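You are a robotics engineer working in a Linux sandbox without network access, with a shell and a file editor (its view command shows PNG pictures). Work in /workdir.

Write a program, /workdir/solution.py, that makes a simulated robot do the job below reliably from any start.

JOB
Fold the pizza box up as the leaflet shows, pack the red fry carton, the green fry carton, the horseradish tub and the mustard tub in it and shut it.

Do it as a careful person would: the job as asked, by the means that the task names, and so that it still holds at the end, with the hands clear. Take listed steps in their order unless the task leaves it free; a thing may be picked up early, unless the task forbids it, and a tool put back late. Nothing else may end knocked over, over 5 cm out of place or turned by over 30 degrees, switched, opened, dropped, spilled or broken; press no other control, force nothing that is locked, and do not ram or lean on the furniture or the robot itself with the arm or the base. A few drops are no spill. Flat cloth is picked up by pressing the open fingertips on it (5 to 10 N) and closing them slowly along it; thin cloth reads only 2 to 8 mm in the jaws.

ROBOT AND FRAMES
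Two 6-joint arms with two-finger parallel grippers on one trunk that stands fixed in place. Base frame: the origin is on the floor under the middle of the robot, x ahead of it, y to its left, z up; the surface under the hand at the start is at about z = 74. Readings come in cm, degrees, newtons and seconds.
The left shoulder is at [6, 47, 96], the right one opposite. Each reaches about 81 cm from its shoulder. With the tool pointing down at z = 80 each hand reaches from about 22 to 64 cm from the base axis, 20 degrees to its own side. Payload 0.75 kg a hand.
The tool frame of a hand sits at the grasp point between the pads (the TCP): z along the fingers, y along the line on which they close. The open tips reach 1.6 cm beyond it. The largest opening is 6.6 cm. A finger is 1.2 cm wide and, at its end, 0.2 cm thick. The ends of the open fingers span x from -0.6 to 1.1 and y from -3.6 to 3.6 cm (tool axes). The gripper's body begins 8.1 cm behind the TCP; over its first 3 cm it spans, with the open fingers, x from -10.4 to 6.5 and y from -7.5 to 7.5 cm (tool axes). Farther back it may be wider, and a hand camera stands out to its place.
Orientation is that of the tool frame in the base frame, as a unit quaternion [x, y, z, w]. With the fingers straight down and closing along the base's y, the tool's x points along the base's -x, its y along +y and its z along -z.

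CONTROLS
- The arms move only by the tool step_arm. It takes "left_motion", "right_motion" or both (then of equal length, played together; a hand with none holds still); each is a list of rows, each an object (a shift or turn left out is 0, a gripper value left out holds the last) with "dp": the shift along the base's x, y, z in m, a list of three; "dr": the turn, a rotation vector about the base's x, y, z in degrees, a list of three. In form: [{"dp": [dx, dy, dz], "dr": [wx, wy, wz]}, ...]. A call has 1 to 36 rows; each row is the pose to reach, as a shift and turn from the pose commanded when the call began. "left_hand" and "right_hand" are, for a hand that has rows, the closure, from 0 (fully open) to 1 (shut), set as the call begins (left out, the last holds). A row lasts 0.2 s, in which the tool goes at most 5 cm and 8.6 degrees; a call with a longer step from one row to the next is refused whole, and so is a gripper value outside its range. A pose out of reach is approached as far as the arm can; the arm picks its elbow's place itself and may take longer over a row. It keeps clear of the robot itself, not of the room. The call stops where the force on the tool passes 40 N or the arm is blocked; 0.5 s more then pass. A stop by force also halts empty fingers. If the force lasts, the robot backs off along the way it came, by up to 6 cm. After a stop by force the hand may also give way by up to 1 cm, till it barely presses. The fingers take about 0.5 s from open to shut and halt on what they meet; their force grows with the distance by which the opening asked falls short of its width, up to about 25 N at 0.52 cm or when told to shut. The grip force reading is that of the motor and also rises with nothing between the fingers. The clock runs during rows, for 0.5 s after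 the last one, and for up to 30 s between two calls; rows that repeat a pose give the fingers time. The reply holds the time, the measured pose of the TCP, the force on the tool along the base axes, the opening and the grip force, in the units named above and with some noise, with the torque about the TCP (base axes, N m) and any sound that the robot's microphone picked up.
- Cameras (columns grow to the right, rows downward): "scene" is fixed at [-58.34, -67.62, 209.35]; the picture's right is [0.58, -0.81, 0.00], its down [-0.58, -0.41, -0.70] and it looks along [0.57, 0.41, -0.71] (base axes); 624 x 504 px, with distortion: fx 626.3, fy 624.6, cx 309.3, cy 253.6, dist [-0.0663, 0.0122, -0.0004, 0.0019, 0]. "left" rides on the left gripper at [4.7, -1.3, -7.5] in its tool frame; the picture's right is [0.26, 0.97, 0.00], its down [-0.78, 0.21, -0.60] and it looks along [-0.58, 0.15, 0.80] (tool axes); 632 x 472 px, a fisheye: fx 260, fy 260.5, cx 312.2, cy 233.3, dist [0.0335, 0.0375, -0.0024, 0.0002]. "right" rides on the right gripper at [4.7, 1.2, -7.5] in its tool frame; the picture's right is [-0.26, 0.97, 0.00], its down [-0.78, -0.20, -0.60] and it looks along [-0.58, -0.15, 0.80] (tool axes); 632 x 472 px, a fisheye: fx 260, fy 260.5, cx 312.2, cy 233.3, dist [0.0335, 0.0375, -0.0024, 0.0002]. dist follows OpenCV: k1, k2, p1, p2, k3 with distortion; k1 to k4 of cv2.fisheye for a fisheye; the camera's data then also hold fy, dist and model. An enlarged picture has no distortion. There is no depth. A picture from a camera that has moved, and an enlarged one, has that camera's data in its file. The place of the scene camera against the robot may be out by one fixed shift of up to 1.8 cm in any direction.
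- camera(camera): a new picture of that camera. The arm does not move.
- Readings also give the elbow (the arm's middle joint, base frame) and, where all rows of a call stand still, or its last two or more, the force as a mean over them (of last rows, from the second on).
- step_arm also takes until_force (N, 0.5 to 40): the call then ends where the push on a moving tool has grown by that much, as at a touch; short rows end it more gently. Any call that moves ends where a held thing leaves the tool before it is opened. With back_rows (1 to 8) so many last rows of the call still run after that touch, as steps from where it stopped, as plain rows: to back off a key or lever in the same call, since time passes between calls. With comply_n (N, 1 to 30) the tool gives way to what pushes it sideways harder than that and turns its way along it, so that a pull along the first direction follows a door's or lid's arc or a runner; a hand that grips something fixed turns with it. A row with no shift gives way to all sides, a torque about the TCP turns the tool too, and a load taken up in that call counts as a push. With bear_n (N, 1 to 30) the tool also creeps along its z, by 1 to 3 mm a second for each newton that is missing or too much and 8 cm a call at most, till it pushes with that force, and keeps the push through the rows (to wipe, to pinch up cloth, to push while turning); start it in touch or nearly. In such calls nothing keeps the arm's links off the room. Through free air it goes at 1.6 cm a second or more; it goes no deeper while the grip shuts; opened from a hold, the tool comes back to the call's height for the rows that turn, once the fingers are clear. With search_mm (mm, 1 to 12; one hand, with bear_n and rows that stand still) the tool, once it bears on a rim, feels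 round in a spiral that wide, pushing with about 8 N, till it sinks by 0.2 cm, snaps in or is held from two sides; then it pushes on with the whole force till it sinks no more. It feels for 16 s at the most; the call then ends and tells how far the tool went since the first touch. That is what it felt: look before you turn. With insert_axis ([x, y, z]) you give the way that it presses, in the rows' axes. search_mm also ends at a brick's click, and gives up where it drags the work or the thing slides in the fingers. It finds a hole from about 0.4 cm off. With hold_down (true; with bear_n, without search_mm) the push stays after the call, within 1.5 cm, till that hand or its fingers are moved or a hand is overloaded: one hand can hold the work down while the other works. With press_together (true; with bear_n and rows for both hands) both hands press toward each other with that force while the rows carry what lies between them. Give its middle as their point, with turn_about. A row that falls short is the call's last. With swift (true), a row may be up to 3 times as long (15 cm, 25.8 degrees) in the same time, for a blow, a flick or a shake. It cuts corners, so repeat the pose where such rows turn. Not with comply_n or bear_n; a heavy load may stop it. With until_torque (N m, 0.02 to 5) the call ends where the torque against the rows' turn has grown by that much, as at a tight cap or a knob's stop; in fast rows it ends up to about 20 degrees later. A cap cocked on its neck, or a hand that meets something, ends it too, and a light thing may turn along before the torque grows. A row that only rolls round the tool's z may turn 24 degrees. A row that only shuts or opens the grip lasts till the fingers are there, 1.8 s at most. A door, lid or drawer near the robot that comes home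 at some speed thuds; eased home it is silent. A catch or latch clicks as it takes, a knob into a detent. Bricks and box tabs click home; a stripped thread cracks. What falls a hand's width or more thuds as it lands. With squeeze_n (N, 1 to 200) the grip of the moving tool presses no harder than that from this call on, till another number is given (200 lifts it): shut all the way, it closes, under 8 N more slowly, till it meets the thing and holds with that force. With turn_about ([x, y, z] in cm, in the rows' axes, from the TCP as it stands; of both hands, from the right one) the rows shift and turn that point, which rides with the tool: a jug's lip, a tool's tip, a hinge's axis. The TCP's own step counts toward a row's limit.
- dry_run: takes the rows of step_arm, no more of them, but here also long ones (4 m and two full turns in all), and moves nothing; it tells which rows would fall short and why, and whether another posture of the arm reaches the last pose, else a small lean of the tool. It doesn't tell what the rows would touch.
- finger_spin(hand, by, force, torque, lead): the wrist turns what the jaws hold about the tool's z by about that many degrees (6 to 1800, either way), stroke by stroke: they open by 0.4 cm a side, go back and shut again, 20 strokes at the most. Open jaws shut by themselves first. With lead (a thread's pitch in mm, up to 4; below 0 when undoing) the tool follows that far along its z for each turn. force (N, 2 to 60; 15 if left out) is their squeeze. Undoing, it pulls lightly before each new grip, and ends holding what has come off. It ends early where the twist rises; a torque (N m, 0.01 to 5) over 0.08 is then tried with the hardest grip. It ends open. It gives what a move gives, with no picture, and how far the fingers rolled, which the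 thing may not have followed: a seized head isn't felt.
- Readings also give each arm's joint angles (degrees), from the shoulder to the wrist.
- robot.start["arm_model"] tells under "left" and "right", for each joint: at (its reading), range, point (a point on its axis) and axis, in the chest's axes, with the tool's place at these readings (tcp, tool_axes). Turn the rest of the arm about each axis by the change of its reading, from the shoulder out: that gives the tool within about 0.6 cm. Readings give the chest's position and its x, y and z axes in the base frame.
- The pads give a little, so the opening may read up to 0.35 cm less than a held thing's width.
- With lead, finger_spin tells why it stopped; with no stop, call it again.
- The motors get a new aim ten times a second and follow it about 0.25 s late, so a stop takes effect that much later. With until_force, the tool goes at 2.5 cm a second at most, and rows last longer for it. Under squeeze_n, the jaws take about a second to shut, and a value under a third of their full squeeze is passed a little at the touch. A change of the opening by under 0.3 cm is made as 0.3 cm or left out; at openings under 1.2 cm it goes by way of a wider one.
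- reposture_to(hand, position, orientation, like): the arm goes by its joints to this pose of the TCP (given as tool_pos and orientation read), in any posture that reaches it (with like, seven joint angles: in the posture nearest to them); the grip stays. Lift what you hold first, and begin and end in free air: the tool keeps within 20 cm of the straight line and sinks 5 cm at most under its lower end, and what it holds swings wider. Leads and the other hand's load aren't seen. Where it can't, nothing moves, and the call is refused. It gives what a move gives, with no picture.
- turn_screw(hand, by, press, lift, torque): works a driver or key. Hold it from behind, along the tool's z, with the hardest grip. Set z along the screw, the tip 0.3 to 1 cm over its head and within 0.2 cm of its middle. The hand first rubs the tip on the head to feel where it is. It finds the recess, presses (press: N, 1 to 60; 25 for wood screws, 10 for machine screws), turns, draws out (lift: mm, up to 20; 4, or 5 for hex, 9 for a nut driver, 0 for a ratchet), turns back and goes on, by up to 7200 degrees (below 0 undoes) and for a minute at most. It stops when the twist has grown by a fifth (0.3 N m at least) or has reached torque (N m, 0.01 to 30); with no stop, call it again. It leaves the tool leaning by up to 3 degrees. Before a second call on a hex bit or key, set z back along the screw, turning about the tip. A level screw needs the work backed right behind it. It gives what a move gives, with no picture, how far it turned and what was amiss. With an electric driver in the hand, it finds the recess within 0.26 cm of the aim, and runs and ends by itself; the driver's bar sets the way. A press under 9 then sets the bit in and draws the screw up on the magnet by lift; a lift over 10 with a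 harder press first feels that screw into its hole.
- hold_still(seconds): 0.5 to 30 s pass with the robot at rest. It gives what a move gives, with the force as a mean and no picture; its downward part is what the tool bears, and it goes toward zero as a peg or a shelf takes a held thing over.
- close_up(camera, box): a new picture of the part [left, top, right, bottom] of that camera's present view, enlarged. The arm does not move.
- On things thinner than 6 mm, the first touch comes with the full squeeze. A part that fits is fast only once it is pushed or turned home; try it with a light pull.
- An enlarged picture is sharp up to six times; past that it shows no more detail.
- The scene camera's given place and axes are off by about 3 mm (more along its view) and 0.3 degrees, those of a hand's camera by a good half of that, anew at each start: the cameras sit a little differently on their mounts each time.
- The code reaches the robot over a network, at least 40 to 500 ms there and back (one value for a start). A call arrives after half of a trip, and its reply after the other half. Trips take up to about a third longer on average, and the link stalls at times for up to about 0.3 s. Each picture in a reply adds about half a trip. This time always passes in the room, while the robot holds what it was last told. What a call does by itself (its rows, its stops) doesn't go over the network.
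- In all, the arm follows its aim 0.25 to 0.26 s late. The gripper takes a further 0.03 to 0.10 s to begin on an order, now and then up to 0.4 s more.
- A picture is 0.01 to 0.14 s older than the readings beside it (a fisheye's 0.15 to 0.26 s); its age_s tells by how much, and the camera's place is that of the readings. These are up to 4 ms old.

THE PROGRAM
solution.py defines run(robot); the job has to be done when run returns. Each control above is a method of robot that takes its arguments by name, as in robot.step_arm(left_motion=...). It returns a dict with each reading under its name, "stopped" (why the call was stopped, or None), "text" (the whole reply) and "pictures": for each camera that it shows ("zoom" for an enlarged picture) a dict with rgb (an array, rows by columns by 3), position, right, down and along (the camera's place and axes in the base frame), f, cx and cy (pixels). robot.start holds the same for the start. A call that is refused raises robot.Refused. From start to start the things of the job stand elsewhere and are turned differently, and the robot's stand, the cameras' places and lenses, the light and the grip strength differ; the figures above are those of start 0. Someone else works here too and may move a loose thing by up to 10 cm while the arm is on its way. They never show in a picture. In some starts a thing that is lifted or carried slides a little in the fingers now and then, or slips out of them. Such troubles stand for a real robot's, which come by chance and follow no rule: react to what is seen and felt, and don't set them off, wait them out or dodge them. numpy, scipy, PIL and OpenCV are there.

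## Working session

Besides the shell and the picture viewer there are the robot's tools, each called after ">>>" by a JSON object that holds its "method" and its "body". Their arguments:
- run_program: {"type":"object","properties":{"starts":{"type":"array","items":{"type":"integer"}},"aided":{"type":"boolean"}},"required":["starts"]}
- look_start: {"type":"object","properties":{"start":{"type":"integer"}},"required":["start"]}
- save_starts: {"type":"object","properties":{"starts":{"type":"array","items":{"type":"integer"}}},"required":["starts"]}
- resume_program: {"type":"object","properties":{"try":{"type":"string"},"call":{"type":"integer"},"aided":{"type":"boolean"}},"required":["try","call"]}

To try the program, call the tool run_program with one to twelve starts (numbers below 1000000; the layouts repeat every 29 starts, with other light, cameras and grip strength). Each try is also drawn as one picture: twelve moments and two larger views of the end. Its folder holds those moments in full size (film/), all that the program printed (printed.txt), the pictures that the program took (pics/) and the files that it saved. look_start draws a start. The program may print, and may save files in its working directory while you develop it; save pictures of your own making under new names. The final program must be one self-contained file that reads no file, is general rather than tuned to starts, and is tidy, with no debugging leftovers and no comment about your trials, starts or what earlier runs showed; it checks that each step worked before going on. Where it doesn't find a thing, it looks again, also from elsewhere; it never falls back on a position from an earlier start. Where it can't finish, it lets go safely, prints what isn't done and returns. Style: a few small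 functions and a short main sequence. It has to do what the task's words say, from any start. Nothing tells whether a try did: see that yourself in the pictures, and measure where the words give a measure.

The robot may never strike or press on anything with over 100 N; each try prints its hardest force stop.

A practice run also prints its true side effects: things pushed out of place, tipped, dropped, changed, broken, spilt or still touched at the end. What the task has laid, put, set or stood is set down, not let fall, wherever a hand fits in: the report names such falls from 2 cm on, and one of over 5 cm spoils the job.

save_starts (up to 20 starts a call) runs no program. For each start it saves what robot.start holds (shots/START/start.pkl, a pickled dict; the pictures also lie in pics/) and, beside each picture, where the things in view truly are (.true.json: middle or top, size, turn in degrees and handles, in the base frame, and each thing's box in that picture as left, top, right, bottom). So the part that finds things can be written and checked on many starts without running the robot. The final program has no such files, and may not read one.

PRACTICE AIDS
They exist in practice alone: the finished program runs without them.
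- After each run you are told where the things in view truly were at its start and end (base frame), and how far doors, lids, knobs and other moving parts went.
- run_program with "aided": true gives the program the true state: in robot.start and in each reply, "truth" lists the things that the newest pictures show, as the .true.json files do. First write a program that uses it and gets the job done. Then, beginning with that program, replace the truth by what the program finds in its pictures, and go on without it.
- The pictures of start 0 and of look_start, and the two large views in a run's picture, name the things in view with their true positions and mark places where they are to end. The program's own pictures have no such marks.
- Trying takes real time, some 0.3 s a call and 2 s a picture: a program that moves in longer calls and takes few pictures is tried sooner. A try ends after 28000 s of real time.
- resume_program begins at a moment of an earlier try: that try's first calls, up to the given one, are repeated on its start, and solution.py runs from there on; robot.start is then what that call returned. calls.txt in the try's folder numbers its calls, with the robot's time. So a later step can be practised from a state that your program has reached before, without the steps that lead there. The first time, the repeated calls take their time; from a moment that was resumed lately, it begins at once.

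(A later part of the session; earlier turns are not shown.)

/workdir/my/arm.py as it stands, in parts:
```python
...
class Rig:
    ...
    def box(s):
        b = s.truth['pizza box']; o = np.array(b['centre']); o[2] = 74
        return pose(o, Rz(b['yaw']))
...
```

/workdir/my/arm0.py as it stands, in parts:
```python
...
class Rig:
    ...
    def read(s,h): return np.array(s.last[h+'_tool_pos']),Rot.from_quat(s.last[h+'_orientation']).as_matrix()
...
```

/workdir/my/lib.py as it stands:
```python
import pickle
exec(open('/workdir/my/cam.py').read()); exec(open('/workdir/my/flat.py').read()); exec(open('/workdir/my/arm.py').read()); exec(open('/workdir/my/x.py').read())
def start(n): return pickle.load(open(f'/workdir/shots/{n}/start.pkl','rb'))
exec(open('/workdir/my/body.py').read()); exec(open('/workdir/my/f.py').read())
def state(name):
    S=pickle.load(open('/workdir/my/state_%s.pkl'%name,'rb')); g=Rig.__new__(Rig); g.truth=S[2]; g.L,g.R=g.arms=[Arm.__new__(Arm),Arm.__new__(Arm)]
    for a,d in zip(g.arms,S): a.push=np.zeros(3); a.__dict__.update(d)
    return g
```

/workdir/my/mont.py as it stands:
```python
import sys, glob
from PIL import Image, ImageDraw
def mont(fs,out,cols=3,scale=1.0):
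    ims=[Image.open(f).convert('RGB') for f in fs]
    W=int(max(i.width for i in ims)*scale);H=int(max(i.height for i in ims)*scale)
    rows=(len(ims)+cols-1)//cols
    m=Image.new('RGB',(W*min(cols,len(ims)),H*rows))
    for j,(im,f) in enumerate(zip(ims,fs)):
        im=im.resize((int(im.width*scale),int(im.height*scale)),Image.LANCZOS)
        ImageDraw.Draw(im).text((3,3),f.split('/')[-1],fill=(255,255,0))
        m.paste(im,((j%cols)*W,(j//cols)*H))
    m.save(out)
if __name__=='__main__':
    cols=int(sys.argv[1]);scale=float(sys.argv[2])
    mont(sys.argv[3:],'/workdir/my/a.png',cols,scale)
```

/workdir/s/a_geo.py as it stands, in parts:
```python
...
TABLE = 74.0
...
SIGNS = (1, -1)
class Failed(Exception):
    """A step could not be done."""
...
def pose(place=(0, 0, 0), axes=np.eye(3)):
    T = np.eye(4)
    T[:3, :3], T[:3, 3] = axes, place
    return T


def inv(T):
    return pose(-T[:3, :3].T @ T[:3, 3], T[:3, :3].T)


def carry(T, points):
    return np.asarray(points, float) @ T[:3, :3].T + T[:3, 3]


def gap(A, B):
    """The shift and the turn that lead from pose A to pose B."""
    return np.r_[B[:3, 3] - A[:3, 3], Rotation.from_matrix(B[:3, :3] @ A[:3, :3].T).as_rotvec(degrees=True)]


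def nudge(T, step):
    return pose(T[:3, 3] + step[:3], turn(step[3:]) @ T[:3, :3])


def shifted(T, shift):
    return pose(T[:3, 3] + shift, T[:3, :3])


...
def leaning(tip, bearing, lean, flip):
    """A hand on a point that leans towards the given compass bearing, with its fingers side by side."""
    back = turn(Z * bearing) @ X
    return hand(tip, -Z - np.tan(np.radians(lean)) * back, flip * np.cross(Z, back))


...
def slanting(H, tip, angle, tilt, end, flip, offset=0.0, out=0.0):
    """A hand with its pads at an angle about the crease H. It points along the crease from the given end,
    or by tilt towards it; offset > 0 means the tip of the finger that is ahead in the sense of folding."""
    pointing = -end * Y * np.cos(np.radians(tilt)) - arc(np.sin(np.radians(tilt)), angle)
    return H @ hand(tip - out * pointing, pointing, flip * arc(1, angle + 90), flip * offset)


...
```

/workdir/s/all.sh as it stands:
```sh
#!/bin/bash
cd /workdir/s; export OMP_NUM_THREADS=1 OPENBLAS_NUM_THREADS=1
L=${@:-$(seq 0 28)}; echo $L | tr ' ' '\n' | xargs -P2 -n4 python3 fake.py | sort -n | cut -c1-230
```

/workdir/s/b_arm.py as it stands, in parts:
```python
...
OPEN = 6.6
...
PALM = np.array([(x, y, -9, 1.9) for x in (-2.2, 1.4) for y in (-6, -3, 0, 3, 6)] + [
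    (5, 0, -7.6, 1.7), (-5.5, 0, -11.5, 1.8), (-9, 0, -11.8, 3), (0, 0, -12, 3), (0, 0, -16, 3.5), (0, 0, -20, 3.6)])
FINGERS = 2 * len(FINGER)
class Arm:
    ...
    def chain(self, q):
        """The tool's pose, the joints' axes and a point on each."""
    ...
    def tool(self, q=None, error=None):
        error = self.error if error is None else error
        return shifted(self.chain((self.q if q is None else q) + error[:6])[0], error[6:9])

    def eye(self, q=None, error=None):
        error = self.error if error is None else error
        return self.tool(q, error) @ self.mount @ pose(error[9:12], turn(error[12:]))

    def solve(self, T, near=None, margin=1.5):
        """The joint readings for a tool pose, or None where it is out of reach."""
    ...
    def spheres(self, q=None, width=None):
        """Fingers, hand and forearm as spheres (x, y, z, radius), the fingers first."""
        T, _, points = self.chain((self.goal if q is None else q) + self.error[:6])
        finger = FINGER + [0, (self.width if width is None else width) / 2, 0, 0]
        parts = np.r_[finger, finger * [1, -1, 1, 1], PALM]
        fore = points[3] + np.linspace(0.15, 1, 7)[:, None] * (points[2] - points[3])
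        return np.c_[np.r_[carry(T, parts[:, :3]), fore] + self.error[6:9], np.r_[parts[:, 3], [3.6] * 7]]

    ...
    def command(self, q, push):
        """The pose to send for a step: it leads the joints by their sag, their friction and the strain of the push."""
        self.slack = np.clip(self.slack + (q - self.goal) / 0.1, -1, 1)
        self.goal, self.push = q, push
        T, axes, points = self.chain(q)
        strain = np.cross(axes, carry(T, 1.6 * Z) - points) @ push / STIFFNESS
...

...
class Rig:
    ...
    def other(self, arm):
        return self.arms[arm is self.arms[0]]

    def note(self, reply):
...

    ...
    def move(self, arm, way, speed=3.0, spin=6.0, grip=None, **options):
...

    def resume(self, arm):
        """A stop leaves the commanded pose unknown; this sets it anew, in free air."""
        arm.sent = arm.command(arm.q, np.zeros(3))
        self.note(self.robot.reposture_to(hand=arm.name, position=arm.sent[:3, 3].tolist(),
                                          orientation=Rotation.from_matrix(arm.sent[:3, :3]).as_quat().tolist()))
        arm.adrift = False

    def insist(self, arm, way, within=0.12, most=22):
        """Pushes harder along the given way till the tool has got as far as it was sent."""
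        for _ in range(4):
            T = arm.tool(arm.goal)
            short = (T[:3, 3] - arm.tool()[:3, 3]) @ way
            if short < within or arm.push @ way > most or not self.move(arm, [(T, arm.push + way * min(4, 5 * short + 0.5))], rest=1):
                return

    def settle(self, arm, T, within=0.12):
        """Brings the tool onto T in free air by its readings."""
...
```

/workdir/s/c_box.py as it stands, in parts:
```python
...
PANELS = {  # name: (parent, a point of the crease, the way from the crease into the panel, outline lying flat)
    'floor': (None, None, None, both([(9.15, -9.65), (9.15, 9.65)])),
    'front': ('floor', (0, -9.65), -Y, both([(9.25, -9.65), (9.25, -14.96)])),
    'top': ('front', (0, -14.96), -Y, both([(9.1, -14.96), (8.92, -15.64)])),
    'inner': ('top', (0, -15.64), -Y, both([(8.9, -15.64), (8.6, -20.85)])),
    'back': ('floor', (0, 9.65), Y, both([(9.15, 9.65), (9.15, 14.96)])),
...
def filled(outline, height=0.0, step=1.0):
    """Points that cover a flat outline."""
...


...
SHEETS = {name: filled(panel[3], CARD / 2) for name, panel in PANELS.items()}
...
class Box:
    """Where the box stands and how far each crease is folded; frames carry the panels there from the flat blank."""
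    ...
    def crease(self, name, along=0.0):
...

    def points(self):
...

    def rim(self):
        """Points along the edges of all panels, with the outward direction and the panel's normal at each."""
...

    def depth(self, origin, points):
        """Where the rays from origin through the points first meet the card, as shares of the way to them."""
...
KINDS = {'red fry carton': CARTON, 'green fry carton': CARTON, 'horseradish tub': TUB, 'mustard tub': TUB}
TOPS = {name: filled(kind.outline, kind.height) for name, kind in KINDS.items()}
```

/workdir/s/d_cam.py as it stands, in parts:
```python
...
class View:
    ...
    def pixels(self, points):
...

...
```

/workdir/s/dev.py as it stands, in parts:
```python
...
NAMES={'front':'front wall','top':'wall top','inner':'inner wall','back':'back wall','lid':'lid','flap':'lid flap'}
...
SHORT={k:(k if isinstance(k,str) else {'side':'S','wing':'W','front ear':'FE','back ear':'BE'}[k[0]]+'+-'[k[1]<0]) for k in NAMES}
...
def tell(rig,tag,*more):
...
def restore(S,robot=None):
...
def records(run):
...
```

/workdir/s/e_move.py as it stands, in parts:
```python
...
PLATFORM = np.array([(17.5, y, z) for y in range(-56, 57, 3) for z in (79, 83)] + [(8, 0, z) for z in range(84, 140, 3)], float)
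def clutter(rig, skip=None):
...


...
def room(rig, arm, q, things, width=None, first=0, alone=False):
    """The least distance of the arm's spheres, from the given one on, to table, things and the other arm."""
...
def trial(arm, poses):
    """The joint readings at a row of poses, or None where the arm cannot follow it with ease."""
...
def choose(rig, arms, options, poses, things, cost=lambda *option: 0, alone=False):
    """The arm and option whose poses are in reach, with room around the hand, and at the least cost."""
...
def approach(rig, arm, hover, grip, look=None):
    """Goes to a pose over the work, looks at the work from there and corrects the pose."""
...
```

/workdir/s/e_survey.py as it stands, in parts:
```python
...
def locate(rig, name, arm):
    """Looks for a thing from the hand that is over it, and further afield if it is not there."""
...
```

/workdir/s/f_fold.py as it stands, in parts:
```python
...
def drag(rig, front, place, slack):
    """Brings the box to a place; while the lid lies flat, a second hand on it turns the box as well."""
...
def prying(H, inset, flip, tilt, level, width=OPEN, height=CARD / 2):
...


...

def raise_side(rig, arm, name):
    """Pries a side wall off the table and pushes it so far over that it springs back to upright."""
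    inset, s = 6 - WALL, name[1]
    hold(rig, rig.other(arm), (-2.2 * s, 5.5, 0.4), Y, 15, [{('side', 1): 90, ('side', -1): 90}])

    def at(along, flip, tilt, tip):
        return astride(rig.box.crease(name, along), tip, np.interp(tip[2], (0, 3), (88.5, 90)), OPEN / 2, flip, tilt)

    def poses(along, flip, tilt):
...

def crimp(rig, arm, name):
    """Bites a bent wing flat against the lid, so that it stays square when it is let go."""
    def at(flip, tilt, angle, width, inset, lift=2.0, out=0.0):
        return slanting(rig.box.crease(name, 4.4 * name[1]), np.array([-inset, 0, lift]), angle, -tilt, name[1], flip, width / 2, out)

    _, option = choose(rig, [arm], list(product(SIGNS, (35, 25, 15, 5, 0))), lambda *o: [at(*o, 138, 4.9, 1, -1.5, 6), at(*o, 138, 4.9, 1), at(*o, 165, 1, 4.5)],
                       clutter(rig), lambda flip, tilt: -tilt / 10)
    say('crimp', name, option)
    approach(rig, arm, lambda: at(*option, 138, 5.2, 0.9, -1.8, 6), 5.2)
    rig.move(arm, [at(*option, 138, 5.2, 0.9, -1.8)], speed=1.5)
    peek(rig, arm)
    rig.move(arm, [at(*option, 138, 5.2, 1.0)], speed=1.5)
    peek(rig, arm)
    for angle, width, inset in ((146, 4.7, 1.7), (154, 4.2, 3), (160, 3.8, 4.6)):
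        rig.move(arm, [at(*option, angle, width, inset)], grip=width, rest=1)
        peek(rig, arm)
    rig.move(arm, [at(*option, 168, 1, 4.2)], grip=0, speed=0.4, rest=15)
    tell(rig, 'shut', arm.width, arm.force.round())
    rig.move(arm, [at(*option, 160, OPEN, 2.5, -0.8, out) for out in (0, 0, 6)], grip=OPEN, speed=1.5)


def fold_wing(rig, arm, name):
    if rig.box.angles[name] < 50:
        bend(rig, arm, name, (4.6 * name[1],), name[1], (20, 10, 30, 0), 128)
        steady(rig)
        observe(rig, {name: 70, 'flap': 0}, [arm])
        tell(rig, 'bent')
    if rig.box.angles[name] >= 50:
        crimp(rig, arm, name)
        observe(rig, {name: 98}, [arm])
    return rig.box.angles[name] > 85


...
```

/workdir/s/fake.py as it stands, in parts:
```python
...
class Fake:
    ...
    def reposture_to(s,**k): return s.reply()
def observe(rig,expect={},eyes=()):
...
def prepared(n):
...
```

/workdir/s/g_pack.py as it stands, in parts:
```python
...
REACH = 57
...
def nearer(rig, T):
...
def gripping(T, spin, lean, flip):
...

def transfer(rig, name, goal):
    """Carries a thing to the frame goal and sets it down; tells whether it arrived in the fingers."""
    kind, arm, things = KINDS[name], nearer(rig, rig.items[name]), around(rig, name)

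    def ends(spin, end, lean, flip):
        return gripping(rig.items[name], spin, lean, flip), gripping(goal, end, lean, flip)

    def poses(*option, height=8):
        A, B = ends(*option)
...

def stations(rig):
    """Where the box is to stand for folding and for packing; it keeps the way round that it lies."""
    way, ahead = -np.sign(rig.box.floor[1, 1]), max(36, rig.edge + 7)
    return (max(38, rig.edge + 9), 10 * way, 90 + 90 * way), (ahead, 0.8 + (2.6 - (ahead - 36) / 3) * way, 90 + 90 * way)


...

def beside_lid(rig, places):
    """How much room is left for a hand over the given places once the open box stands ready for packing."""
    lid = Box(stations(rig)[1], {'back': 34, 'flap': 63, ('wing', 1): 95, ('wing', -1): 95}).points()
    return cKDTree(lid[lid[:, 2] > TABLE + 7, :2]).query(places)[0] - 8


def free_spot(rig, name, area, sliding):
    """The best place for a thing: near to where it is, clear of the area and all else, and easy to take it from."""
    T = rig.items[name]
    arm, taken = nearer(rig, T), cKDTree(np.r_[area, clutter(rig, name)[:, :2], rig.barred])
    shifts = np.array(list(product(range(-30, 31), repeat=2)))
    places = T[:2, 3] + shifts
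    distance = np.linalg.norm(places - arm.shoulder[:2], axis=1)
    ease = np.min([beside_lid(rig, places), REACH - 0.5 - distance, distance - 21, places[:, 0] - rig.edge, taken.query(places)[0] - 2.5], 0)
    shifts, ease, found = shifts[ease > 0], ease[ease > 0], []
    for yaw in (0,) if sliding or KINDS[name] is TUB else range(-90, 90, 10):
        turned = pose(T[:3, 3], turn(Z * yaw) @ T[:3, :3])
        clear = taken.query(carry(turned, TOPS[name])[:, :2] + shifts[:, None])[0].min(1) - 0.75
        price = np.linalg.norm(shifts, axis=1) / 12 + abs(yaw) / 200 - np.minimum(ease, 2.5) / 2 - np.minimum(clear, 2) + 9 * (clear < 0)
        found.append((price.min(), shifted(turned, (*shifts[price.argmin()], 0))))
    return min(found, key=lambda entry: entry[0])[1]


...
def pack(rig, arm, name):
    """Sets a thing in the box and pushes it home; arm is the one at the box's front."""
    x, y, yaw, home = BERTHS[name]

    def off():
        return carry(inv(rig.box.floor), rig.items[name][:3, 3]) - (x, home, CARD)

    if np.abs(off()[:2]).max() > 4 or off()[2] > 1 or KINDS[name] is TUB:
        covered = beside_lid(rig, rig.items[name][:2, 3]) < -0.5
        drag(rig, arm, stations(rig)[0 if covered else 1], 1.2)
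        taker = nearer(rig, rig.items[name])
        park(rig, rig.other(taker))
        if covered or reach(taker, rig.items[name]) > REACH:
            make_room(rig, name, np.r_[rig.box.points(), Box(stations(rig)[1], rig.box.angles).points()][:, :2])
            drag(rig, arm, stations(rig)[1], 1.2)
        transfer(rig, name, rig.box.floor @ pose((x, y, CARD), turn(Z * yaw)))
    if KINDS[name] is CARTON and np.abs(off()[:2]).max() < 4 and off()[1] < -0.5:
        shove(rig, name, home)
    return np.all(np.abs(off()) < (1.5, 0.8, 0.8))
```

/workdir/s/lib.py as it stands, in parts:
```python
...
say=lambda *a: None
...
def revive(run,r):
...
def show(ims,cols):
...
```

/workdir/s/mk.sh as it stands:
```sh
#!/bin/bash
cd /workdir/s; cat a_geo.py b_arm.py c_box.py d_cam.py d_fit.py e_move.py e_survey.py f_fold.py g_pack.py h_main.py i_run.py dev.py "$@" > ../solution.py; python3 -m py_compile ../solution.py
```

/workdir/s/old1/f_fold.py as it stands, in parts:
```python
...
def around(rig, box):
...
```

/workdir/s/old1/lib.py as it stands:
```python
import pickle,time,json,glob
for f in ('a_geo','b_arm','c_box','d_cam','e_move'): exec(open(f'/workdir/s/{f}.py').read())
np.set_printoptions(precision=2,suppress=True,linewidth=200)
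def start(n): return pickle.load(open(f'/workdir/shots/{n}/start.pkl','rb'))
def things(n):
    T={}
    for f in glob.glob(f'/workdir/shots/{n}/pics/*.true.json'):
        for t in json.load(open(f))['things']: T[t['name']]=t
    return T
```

View /workdir/my/a.png

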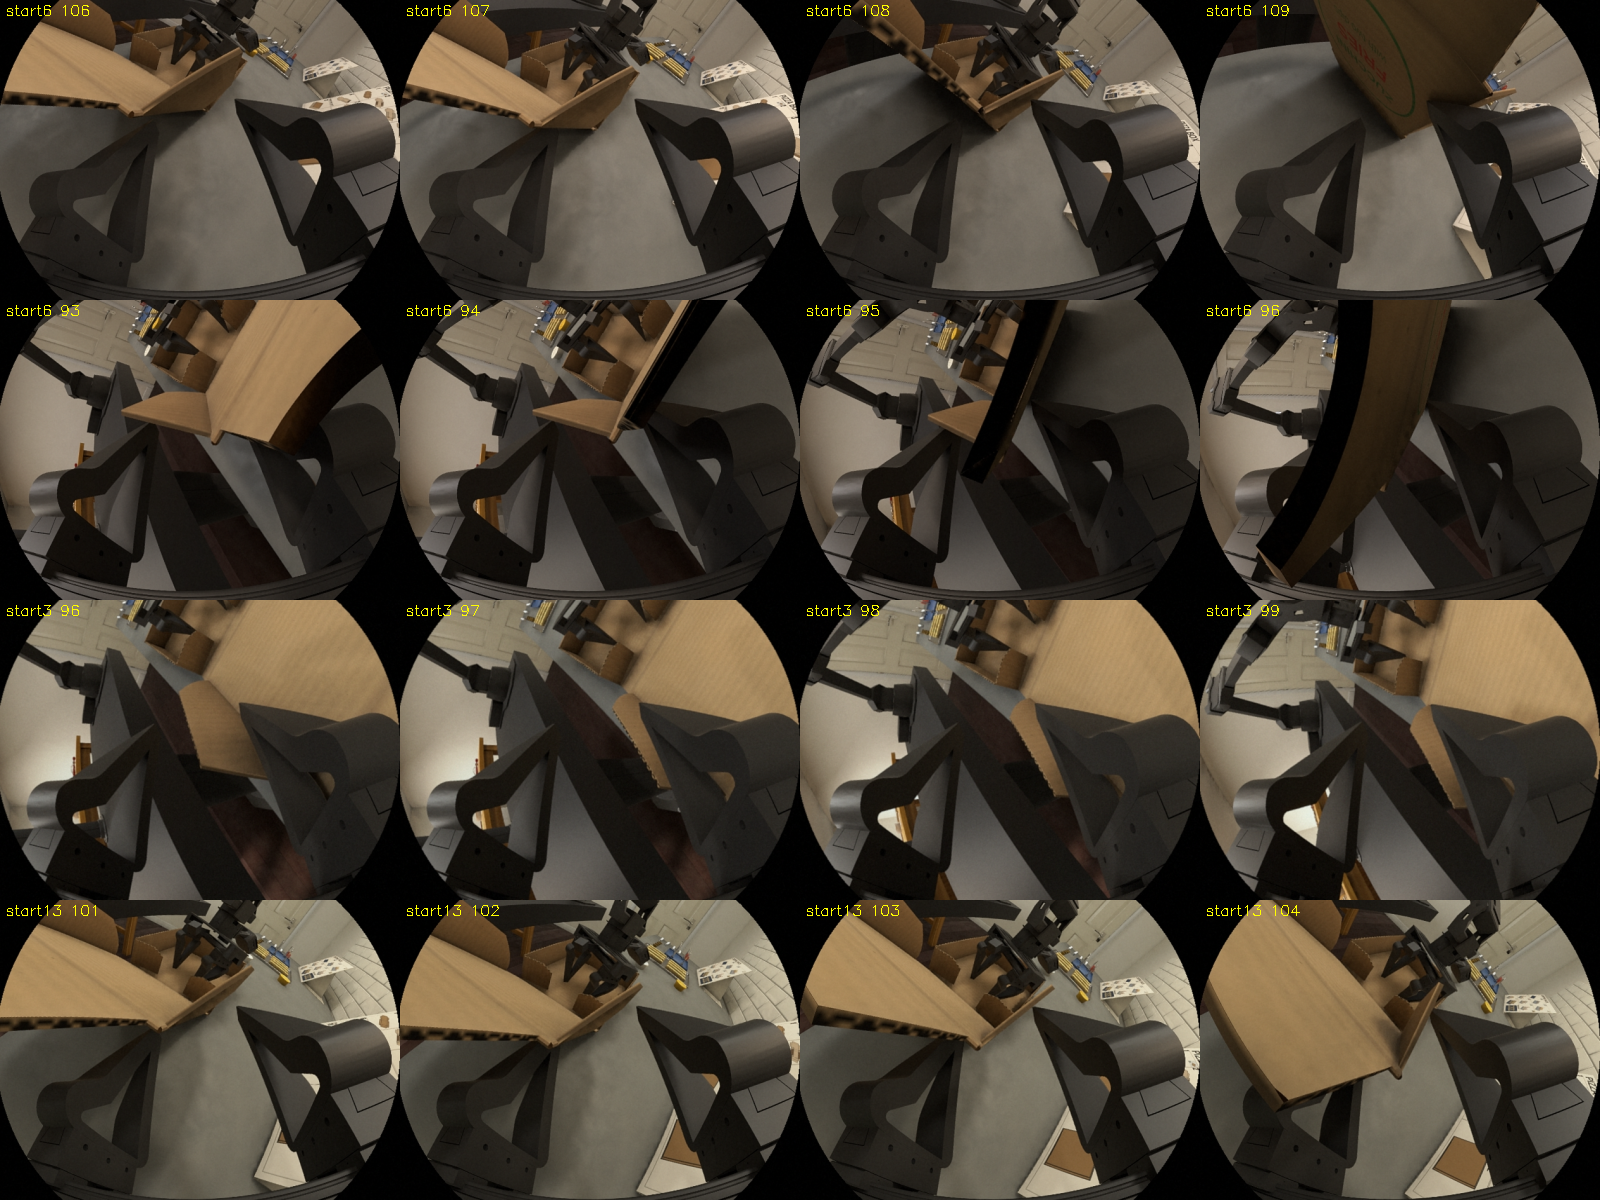

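```bash
cd /workdir/s; tail -4 ../runs/075_start8/log.txt | cut -c1-250; ls ../runs/075_start8/film; cat > t.py <<'E'
import sys
sys.argv=['x']; __name__='m'
exec(open('fake.py').read())
rig=prepared(0); rig.fixed=np.array([[200,0,74.]])
FOLDED={'front':89.5,'top':81.5,'inner':98,'back':36,'lid':-3,**{(p,s):90 for p in ('side','front ear','back ear') for s in SIGNS}}
for way,x in ((1,38),(1,41.5),(-1,38)):
  arm=rig.arms[way>0]
  for s in SIGNS:
    name=('wing',s); rig.box=Box((x,10*way,90+90*way+2),FOLDED); P=np.r_[carry(rig.box.frames['flap'],filled(PANELS['flap'][3],.14,.4)),carry(rig.box.frames['lid'],SHEETS['lid'])]
    def at(flip, tilt, angle, width, inset, lift=2.0, out=0.0):
        return slanting(rig.box.crease(name, 5 * name[1]), np.array([-inset, 0, lift]), angle, -tilt, name[1], flip, width / 2, out)
    row=[]
    for o in product(SIGNS,(0,15,25,35,45)):
        r=trial(arm,[at(*o,135,5.2,1.3,-1.8,6),at(*o,135,5.2,1.4),at(*o,168,1,3.4)])
        if r is None: row.append(f'{o}:--'); continue
        cl=[(cdist(carry(at(*o,*st,-.5),PALM[:,:3]),P).min(1)-PALM[:,3]).min() for st in ((135,5.2,1.4),(145,4.5,2.3),(155,3.7,3.4),(168,1,3.4))]
        row.append(f'{o}: {np.round(cl,1)} w{np.abs(r[:,4]).min():.0f} r{np.abs(r[:,5]).max():.0f} t{min(room(rig,arm,q,rig.fixed,OPEN,FINGERS,True) for q in r):.1f}')
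    print(way,x,name); print('\n'.join('   '+r for r in row if '--' not in r))
E
python3 t.py
```

```text
84 163.1 l [40.07 -3.09 75.32] e[-0.2  0.3 -0.2  1.  -0.1 -1.1] F[-2.  4. 18.] w6.58 | r [ 26.18 -12.61  77.5 ] e[ 0.   0.1  0.4  0.2 -0.5 -0.1] F[-3. -6.  4.] w6.6 | 
85 164.3 l [40.07 -3.09 75.32] e[-0.2  0.3 -0.2  1.  -0.1 -1.1] F[-2.  3. 16.] w6.58 | r [ 26.28 -12.51  77.36] e[ 0.1  0.2  0.2  0.6 -0.4 -0. ] F[-2. -0.  3.] w6.6 | 
86 165.4 l [40.07 -3.09 75.32] e[-0.2  0.3 -0.2  1.  -0.1 -1.1] F[-2.  4. 18.] w6.58 | r [ 26.22 -12.79  77.14] e[ 0.  -0.   0.   0.1  0.3  0.1] F[-0.  0.  3.] w6.6 | 
87 167.1 l [40.07 -3.09 75.32] e[-0.2  0.3 -0.2  1.  -0.1 -1.1] F[-2.  4. 17.] w6.58 | r [ 26.13 -12.94  75.74] e[-0.  -0.2 -0.  -0.3  0.  -0. ] F[ 0. -0.  3.] w6.6 | 
00_0s.png
01_17s.png
02_27s.png
03_38s.png
04_49s.png
05_71s.png
06_83s.png
07_100s.png
08_119s.png
09_134s.png
10_152s.png
11_167s.png
1 38 ('wing', 1)
   (1, 0): [-0.1 -0.   0.2 -0.6] w47 r121 t6.3
   (-1, 0): [ 0.2 -0.   0.  -0. ] w47 r94 t10.1
   (-1, 15): [0.5 0.6 0.4 0.2] w44 r123 t6.3
1 38 ('wing', -1)
   (-1, 0): [-0.1 -0.   0.2 -0.6] w55 r21 t11.5
   (-1, 15): [ 1.   0.8 -0.  -0.3] w73 r16 t8.6
   (-1, 25): [ 1.2  0.5  0.4 -0.1] w85 r17 t5.5
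   (-1, 35): [ 1.6  0.7 -0.1 -0.2] w95 r19 t2.6
1 41.5 ('wing', 1)
   (1, 0): [-0.1 -0.   0.2 -0.6] w49 r125 t8.9
   (1, 15): [ 1.   0.8 -0.  -0.3] w44 r102 t4.0
   (1, 25): [ 1.2  0.5  0.4 -0.1] w45 r83 t1.6
   (-1, 0): [ 0.2 -0.   0.  -0. ] w49 r91 t11.7
   (-1, 15): [0.5 0.6 0.4 0.2] w44 r119 t9.4
   (-1, 25): [1.5 1.2 0.3 0.1] w45 r136 t7.2
1 41.5 ('wing', -1)
   (-1, 0): [-0.1 -0.   0.2 -0.6] w58 r24 t11.5
   (-1, 15): [ 1.   0.8 -0.  -0.3] w76 r22 t8.6
   (-1, 25): [ 1.2  0.5  0.4 -0.1] w88 r23 t5.5
-1 38 ('wing', 1)
   (1, 0): [-0.1 -0.   0.2 -0.6] w51 r24 t11.5
   (1, 15): [ 1.   0.8 -0.  -0.3] w68 r17 t8.6
   (1, 25): [ 1.2  0.5  0.4 -0.1] w80 r13 t5.5
   (1, 35): [ 1.6  0.7 -0.1 -0.2] w91 r13 t2.6
-1 38 ('wing', -1)
   (1, 0): [ 0.2 -0.   0.  -0. ] w42 r96 t8.2
   (-1, 0): [-0.1 -0.   0.2 -0.6] w42 r118 t4.7
```

```bash
cd /workdir; python3 my/mont.py 2 1 $(ls runs/075_start8/film/* | tail -2)
```

```text
(no output)
```

View /workdir/my/a.png

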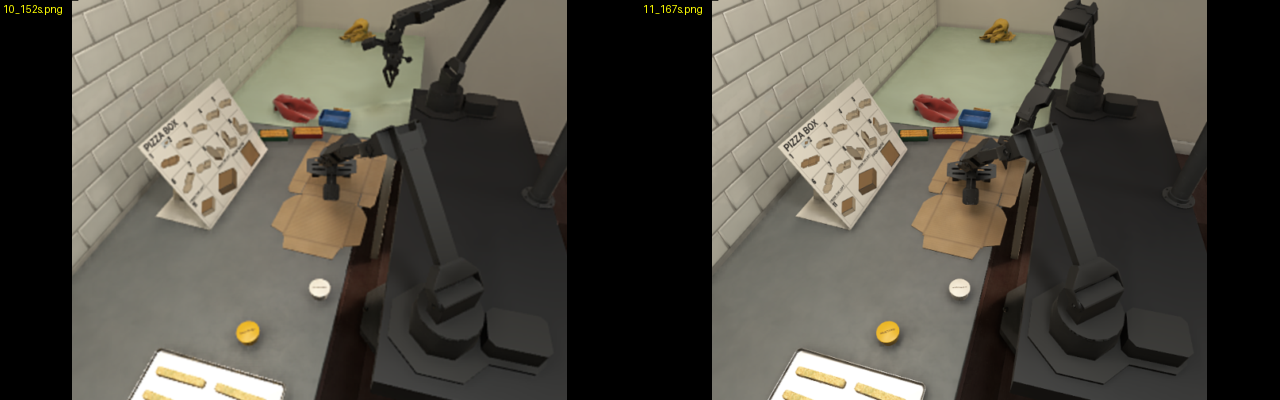

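```bash
cd /workdir/s; cat > t.py <<'E'
exec(open('lib.py').read())
for run,hs in (('075_start8',[((-2.2*-1,5.5,.4),(105,35,1),('side',-1),(3,-1,0))]),('075_start6',[((-2.2,5.5,.4),(90,25,1),('side',1),(-5,1,0)),((2.2,5.5,.4),(105,35,1),('side',-1),(7,1,5))]),('075_start13',[((-2.2,5.5,.4),(75,35,1),('side',1),(-3,1,0))])):
    S=[r['state'] for r in records(run) if r['kind']=='state' and r['tag']=='raise_side'][0]; rig=restore(S)
    arm=nearer(rig, rig.box.floor @ pose(-40 * Y)); o=rig.other(arm)
    for spot,ho,name,(al,fl,ti) in hs:
        o.goal=o.solve(rig.box.floor@leaning(np.array(spot),*ho)); o.width=OPEN
        cmd=o.solve(o.command(o.goal,-15*Z),o.goal)
        for lv in (88,130):
            arm.goal=arm.solve(prying(rig.box.crease(name,al),.68,fl,ti,lv)); c2=arm.solve(arm.command(arm.goal,-19*Z),arm.goal)
            out=[]
            for qa,qo in ((arm.goal,o.goal),(c2,cmd)):
                A,B=arm.spheres(qa,OPEN),o.spheres(qo); D=cdist(A[:,:3],B[:,:3])-A[:,3:]-B[:,3]; out.append((D.min().round(1),np.unravel_index(D.argmin(),D.shape),(cdist(A[:,:3],PLATFORM)-A[:,3:]).min().round(1)))
            print(run,name,lv,str(out).replace('np.int64','').replace('np.float64',''),arm.tool(arm.goal)[:3,0])
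E
python3 t.py; grep -h "robot's body" ../runs/*/res.txt | cut -c1-150 | sort | uniq -c | head
```

```text
075_start8 ('side', -1) 88 [((6.6), ((26), (25)), (1.0)), ((7.4), ((26), (25)), (0.0))] [0.03 1.   0.  ]
075_start8 ('side', -1) 130 [((3.0), ((26), (7)), (6.7)), ((4.6), ((26), (7)), (7.6))] [0.03 1.   0.  ]
075_start6 ('side', 1) 88 [((8.7), ((21), (26)), (1.7)), ((10.2), ((26), (21)), (1.0))] [-0.02 -1.   -0.  ]
075_start6 ('side', 1) 130 [((5.1), ((26), (15)), (7.3)), ((6.4), ((26), (15)), (8.1))] [-0.02 -1.   -0.  ]
075_start6 ('side', -1) 88 [((6.8), ((28), (25)), (25.5)), ((7.4), ((28), (25)), (24.7))] [ 0.01  1.   -0.09]
075_start6 ('side', -1) 130 [((2.7), ((28), (26)), (17.3)), ((3.6), ((28), (26)), (16.4))] [ 0.07  1.   -0.07]
075_start13 ('side', 1) 88 [((6.6), ((26), (21)), (4.9)), ((6.5), ((26), (21)), (5.2))] [-0.02 -1.    0.  ]
075_start13 ('side', 1) 130 [((3.0), ((26), (15)), (10.8)), ((3.6), ((26), (26)), (12.4))] [-0.02 -1.    0.  ]
      1 TEXT right hand out of reach, approached as far as the arm can: row 1 (row 1: the arm would meet the robot's body; short by 0.3 cm and 4.0 degrees)
      1 TEXT right hand out of reach, approached as far as the arm can: row 1 (row 1: the arm would meet the robot's body; short by 0.3 cm and 5.0 degrees)
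      1 TEXT right hand out of reach, approached as far as the arm can: row 1 (row 1: the arm would meet the robot's body; short by 0.3 cm and 6.0 degrees)
      1 TEXT right hand out of reach, approached as far as the arm can: row 1 (row 1: the arm would meet the robot's body; short by 0.5 cm and 0.0 degrees)
      1 TEXT right hand out of reach, approached as far as the arm can: row 1 (row 1: the arm would meet the robot's body; short by 1.1 cm and 1.0 degrees)
      1 TEXT right hand out of reach, approached as far as the arm can: row 1 (row 1: the arm would meet the robot's body; short by 1.3 cm and 0.0 degrees)
      1 TEXT right hand out of reach, approached as far as the arm can: row 1 (row 1: the arm would meet the robot's body; short by 1.6 cm and 2.0 degrees)
      1 TEXT right hand out of reach, approached as far as the arm can: row 1 (row 1: the arm would meet the robot's body; short by 3.6 cm and 1.0 degrees)
      1 TEXT right hand out of reach, approached as far as the arm can: row 1 (row 1: the arm would meet the robot's body; short by 4.9 cm and 2.0 degrees)
      1 TEXT right hand out of reach, approached as far as the arm can: row 10 (row 10: the arm would meet the robot's body; short by 0.7 cm and 4.0 degrees)
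```

```bash
cd /workdir/s; python3 - <<'E'
g=open('g_pack.py').read()
a=g.index('def transfer'); b=g.index('def stations')
g=g[:a]+'''def carrying(rig, arm, name, A, B):
    """The lowest way from the grip A to over the grip B that keeps the load and the hand clear of everything."""
    things, load = around(rig, name), carry(inv(A) @ rig.items[name], np.r_[TOPS[name], TOPS[name] * (1, 1, 0)])
    tree = cKDTree(things)
    for height, bulge, share in product(np.arange(3, 24, 2.5), (0, 5, -5, 9), (0.5, 0.2, 0.8)):
        up, over = shifted(A, height * Z), shifted(B, height * Z)
        stops = [shifted(A, 3 * Z), up, nudge(up, gap(up, over) * (0.5, 0.5, 0.5, share, share, share) + (bulge, 0, 0, 0, 0, 0)), over]
        way = [nudge(P, gap(P, Q) * k / 7) for P, Q in zip(stops, stops[1:]) for k in range(8)]
        if all(tree.query(carry(T, load))[0].min() > (0.5 if k < 10 else 1.8) for k, T in enumerate(way)):
            readings = [arm.solve(T) for T in way]
            if all(q is not None and room(rig, arm, q, things) > 0 for q in readings[7:]):
                return stops
    raise Failed(f'there is no free way for the {name}')


def transfer(rig, name, goal):
    """Carries a thing to the frame goal and sets it down; tells whether it arrived in the fingers."""
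    kind, arm, things = KINDS[name], nearer(rig, rig.items[name]), around(rig, name)

    def ends(spin, end, lean, flip):
        return gripping(rig.items[name], spin, lean, flip), gripping(goal, end, lean, flip)

    def poses(*option):
        A, B = ends(*option)
        return [A, shifted(A, 8 * Z), shifted(B, 8 * Z), B]

    def cost(spin, end, lean, flip):
        tips = carry(ends(spin, end, lean, flip)[0], [(0.3, 3.8, 1), (0.3, -3.8, 1)])
        return lean / 15 + 2 * max(0, 2 - cdist(tips, things).min())

    _, option = choose(rig, [arm], list(product(kind.turns, (0, 180), (0, 10, 20, 30), SIGNS)), poses, things, cost)
    approach(rig, arm, lambda: shifted(ends(*option)[0], 5 * Z), OPEN, lambda: locate(rig, name, arm))
    start, end = ends(*option)
    way = carrying(rig, arm, name, start, end)
    say('transfer', name, option, way[2][:3, 3])
    rig.move(arm, [shifted(start, 2.5 * Z), start], speed=1.2, rest=1)
    rig.move(arm, [start], grip=0, squeeze_n=10, rest=6)
    tell(rig, 'gripped', arm.width)
    if abs(arm.width - kind.width + 0.2) < 0.5:
        rig.move(arm, way, speed=2, spin=5, rest=1)
        tell(rig, 'over', arm.width)
    arrived = abs(arm.width - kind.width + 0.2) < 0.5
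    if arrived:
        rig.settle(arm, way[-1])
        rig.move(arm, [shifted(end, 1.5 * Z), (end, -Z)], speed=1.2, rest=2)
        rig.items[name] = goal
    T = arm.tool(arm.goal)
    rig.move(arm, [T, T, T, T, shifted(T, 7 * Z)], grip=kind.width + 0.8, squeeze_n=200, speed=1.5)
    locate(rig, name, arm)
    tell(rig, 'set down', arrived)
    return arrived


'''+g[b:]
g=g.replace("max(36, rig.edge + 7)","max(36, rig.edge + 7.5)").replace("(max(38, rig.edge + 9), 10 * way","(max(39.5, rig.edge + 9), 10 * way")
a=g.index('def beside_lid'); b=g.index('def free_spot')
g=g[:a]+'''def open_lid(rig):
    """The points on the table that the lid will overhang once the box stands ready for packing."""
    lid = Box(stations(rig)[1], {'back': 34, 'flap': 63, ('wing', 1): 95, ('wing', -1): 95}).points()
    return lid[lid[:, 2] > TABLE + 7, :2]


def covered(rig, name):
    """Whether the open lid will be in the way of taking a thing."""
    T, lid = rig.items[name], open_lid(rig)
    return cdist(T[None, :2, 3], lid).min() < 7.8 or cdist(carry(T, TOPS[name])[:, :2], lid).min() < 1.2


'''+g[b:]
g=g.replace("cKDTree(np.r_[area, clutter(rig, name)[:, :2], rig.barred])","cKDTree(np.r_[area, clutter(rig, name)[:, :2], rig.barred, open_lid(rig)])")
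g=g.replace("[beside_lid(rig, places), REACH","[cdist(places, open_lid(rig)).min(1) - 8, REACH")
g=g.replace('''        T = rig.items[name]
        return cdist(carry(T, TOPS[name])[:, :2], area).min() > 0.7 and beside_lid(rig, T[:2, 3]) > 0''','''        return cdist(carry(rig.items[name], TOPS[name])[:, :2], area).min() > 0.7 and not covered(rig, name)''')
g=g.replace('''        covered = beside_lid(rig, rig.items[name][:2, 3]) < -0.5
        drag(rig, arm, stations(rig)[0 if covered else 1], 1.2)''','''        drag(rig, arm, stations(rig)[0 if covered(rig, name) else 1], 1.2)''').replace("if covered or reach","if covered(rig, name) or reach")
open('g_pack.py','w').write(g)
f=open('f_fold.py').read()
a=f.index('def crimp'); b=f.index('def fold_wing')
f=f[:a]+'''def crimp(rig, arm, name):
    """Bites a bent wing flat against the lid, so that it stays square when it is let go; tells whether both were in the jaws."""
    def at(flip, tilt, angle, width, inset, lift=2.0, out=0.0):
        return slanting(rig.box.crease(name, 5.3 * name[1]), np.array([-inset, 0, lift]), angle, -tilt, name[1], flip, width / 2, out)

    _, option = choose(rig, [arm], list(product(SIGNS, (35, 25, 15, 5, 0))),
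                       lambda *o: [at(*o, 135, 5.4, 1.3, -2, 6), at(*o, 135, 5.4, 1.4, -0.5), at(*o, 157, 3.7, 3.3, -0.5)],
                       np.r_[clutter(rig), carry(rig.box.frames['flap'], SHEETS['flap'])])
    say('crimp', name, option)
    approach(rig, arm, lambda: at(*option, 135, 5.4, 1.3, -2, 6), 5.4)
    rig.move(arm, [at(*option, 135, 5.4, 1.3, -2), at(*option, 135, 5.4, 1.4)], speed=1.5)
    for angle, width, inset in ((145, 4.6, 2.3), (155, 3.8, 3.4)):
        rig.move(arm, [at(*option, angle, width, inset)], grip=width, speed=0.6, rest=1)
        tell(rig, 'biting')
    rig.move(arm, [at(*option, 167, 1, 3.4)], grip=0, speed=0.4, rest=15)
    tell(rig, 'shut', arm.width, arm.force.round())
    bitten = 0.4 < arm.width < 1.3
    rig.move(arm, [at(*option, 155, OPEN, 2.3, -0.8, out) for out in (0, 0, 6)], grip=OPEN, speed=1.5)
    return bitten


'''+f[b:]
f=f.replace('''        crimp(rig, arm, name)
        observe(rig, {name: 98}, [arm])''','''        observe(rig, {name: 98 if crimp(rig, arm, name) else 72}, [arm])''')
open('f_fold.py','w').write(f)
b=open('b_arm.py').read()
a=b.index('    def resume'); c=b.index('    def insist')
b=b[:a]+'''    def resume(self, arm):
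        """A stop leaves the commanded pose unknown; this sets it anew, in free air."""
        for lift in (0, 2, 5):
            q = arm.solve(shifted(arm.tool(), lift * Z), arm.q, 0)
            T = arm.command(arm.q if q is None else q, np.zeros(3))
            try:
                self.note(self.robot.reposture_to(hand=arm.name, position=T[:3, 3].tolist(), orientation=Rotation.from_matrix(T[:3, :3]).as_quat().tolist()))
            except self.robot.Refused:
                continue
            arm.sent, arm.adrift = T, False
            return
        arm.goal, arm.sent, arm.adrift = arm.q.copy(), arm.chain(arm.q)[0], True

'''+b[c:]
open('b_arm.py','w').write(b)
E
(./all.sh > /tmp/all.txt 2>&1 &) ; cat > t.py <<'E'
exec(open('lib.py').read())
def truth_of(r):
    t=r['truth']; b=t.get('pizza box')
    return b and Box((*b['centre'][:2],b['yaw']),{**r['state']['box'][1],**r['expect'],**{k:t[v]['now'] for k,v in NAMES.items() if v in t}})
def wire(box,v,size=(400,300)):
    im=v.picture['rgb'][...,::-1].copy(); P=box.rim()[0]; vis=box.depth(v.eye[:3,3],P)>1-0.6/np.linalg.norm(P-v.eye[:3,3],axis=1)
    for p in v.pixels(P[vis]): cv2.circle(im,tuple(p.astype(int).tolist()),1,(0,255,0),-1)
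    im[v.seen<.5]=im[v.seen<.5]*.6+(60,0,0)
    return cv2.resize(im,size,interpolation=cv2.INTER_AREA)
if __name__=='__main__':
    run=sys.argv[1]; R=[r for r in records(run) if r['kind']=='track']; print(len(R))
    print([(k,r['state']['n'],{SHORT[a]:b for a,b in r['expect'].items()}) for k,r in enumerate(R) if r['expect']])
    ims=[]
    for k in map(int,sys.argv[2:]):
        rig,V=revive(run,R[k]); ims+=[wire(truth_of(R[k]),v) for v in V[:2]]
    if ims: show(ims,4)
E
cp t.py tr.py; python3 tr.py 075_start13
```

```text
58
[(7, 96, {'S+': 23}), (8, 105, {'S+': 86}), (10, 124, {'S-': 0}), (12, 138, {'S-': 23}), (13, 150, {'S-': 86}), (15, 166, {'FE+': 88}), (17, 181, {'FE-': 88}), (19, 200, {'top': 23}), (20, 208, {'front': 50, 'top': 45}), (27, 273, {'BE+': 94}), (29, 285, {'BE-': 94}), (31, 299, {'flap': 23}), (32, 309, {'back': 34, 'lid': -1, 'flap': 23}), (34, 328, {'W+': 70, 'flap': 0}), (36, 349, {'W+': 98}), (38, 363, {'W-': 70, 'flap': 0}), (40, 384, {'W-': 98}), (42, 402, {'flap': 63})]
```

```bash
cd /workdir/s; python3 tr.py 075_start13 7 8 15 17 20 27 32 33 36 42 >/dev/null
```

```text
(no output)
```

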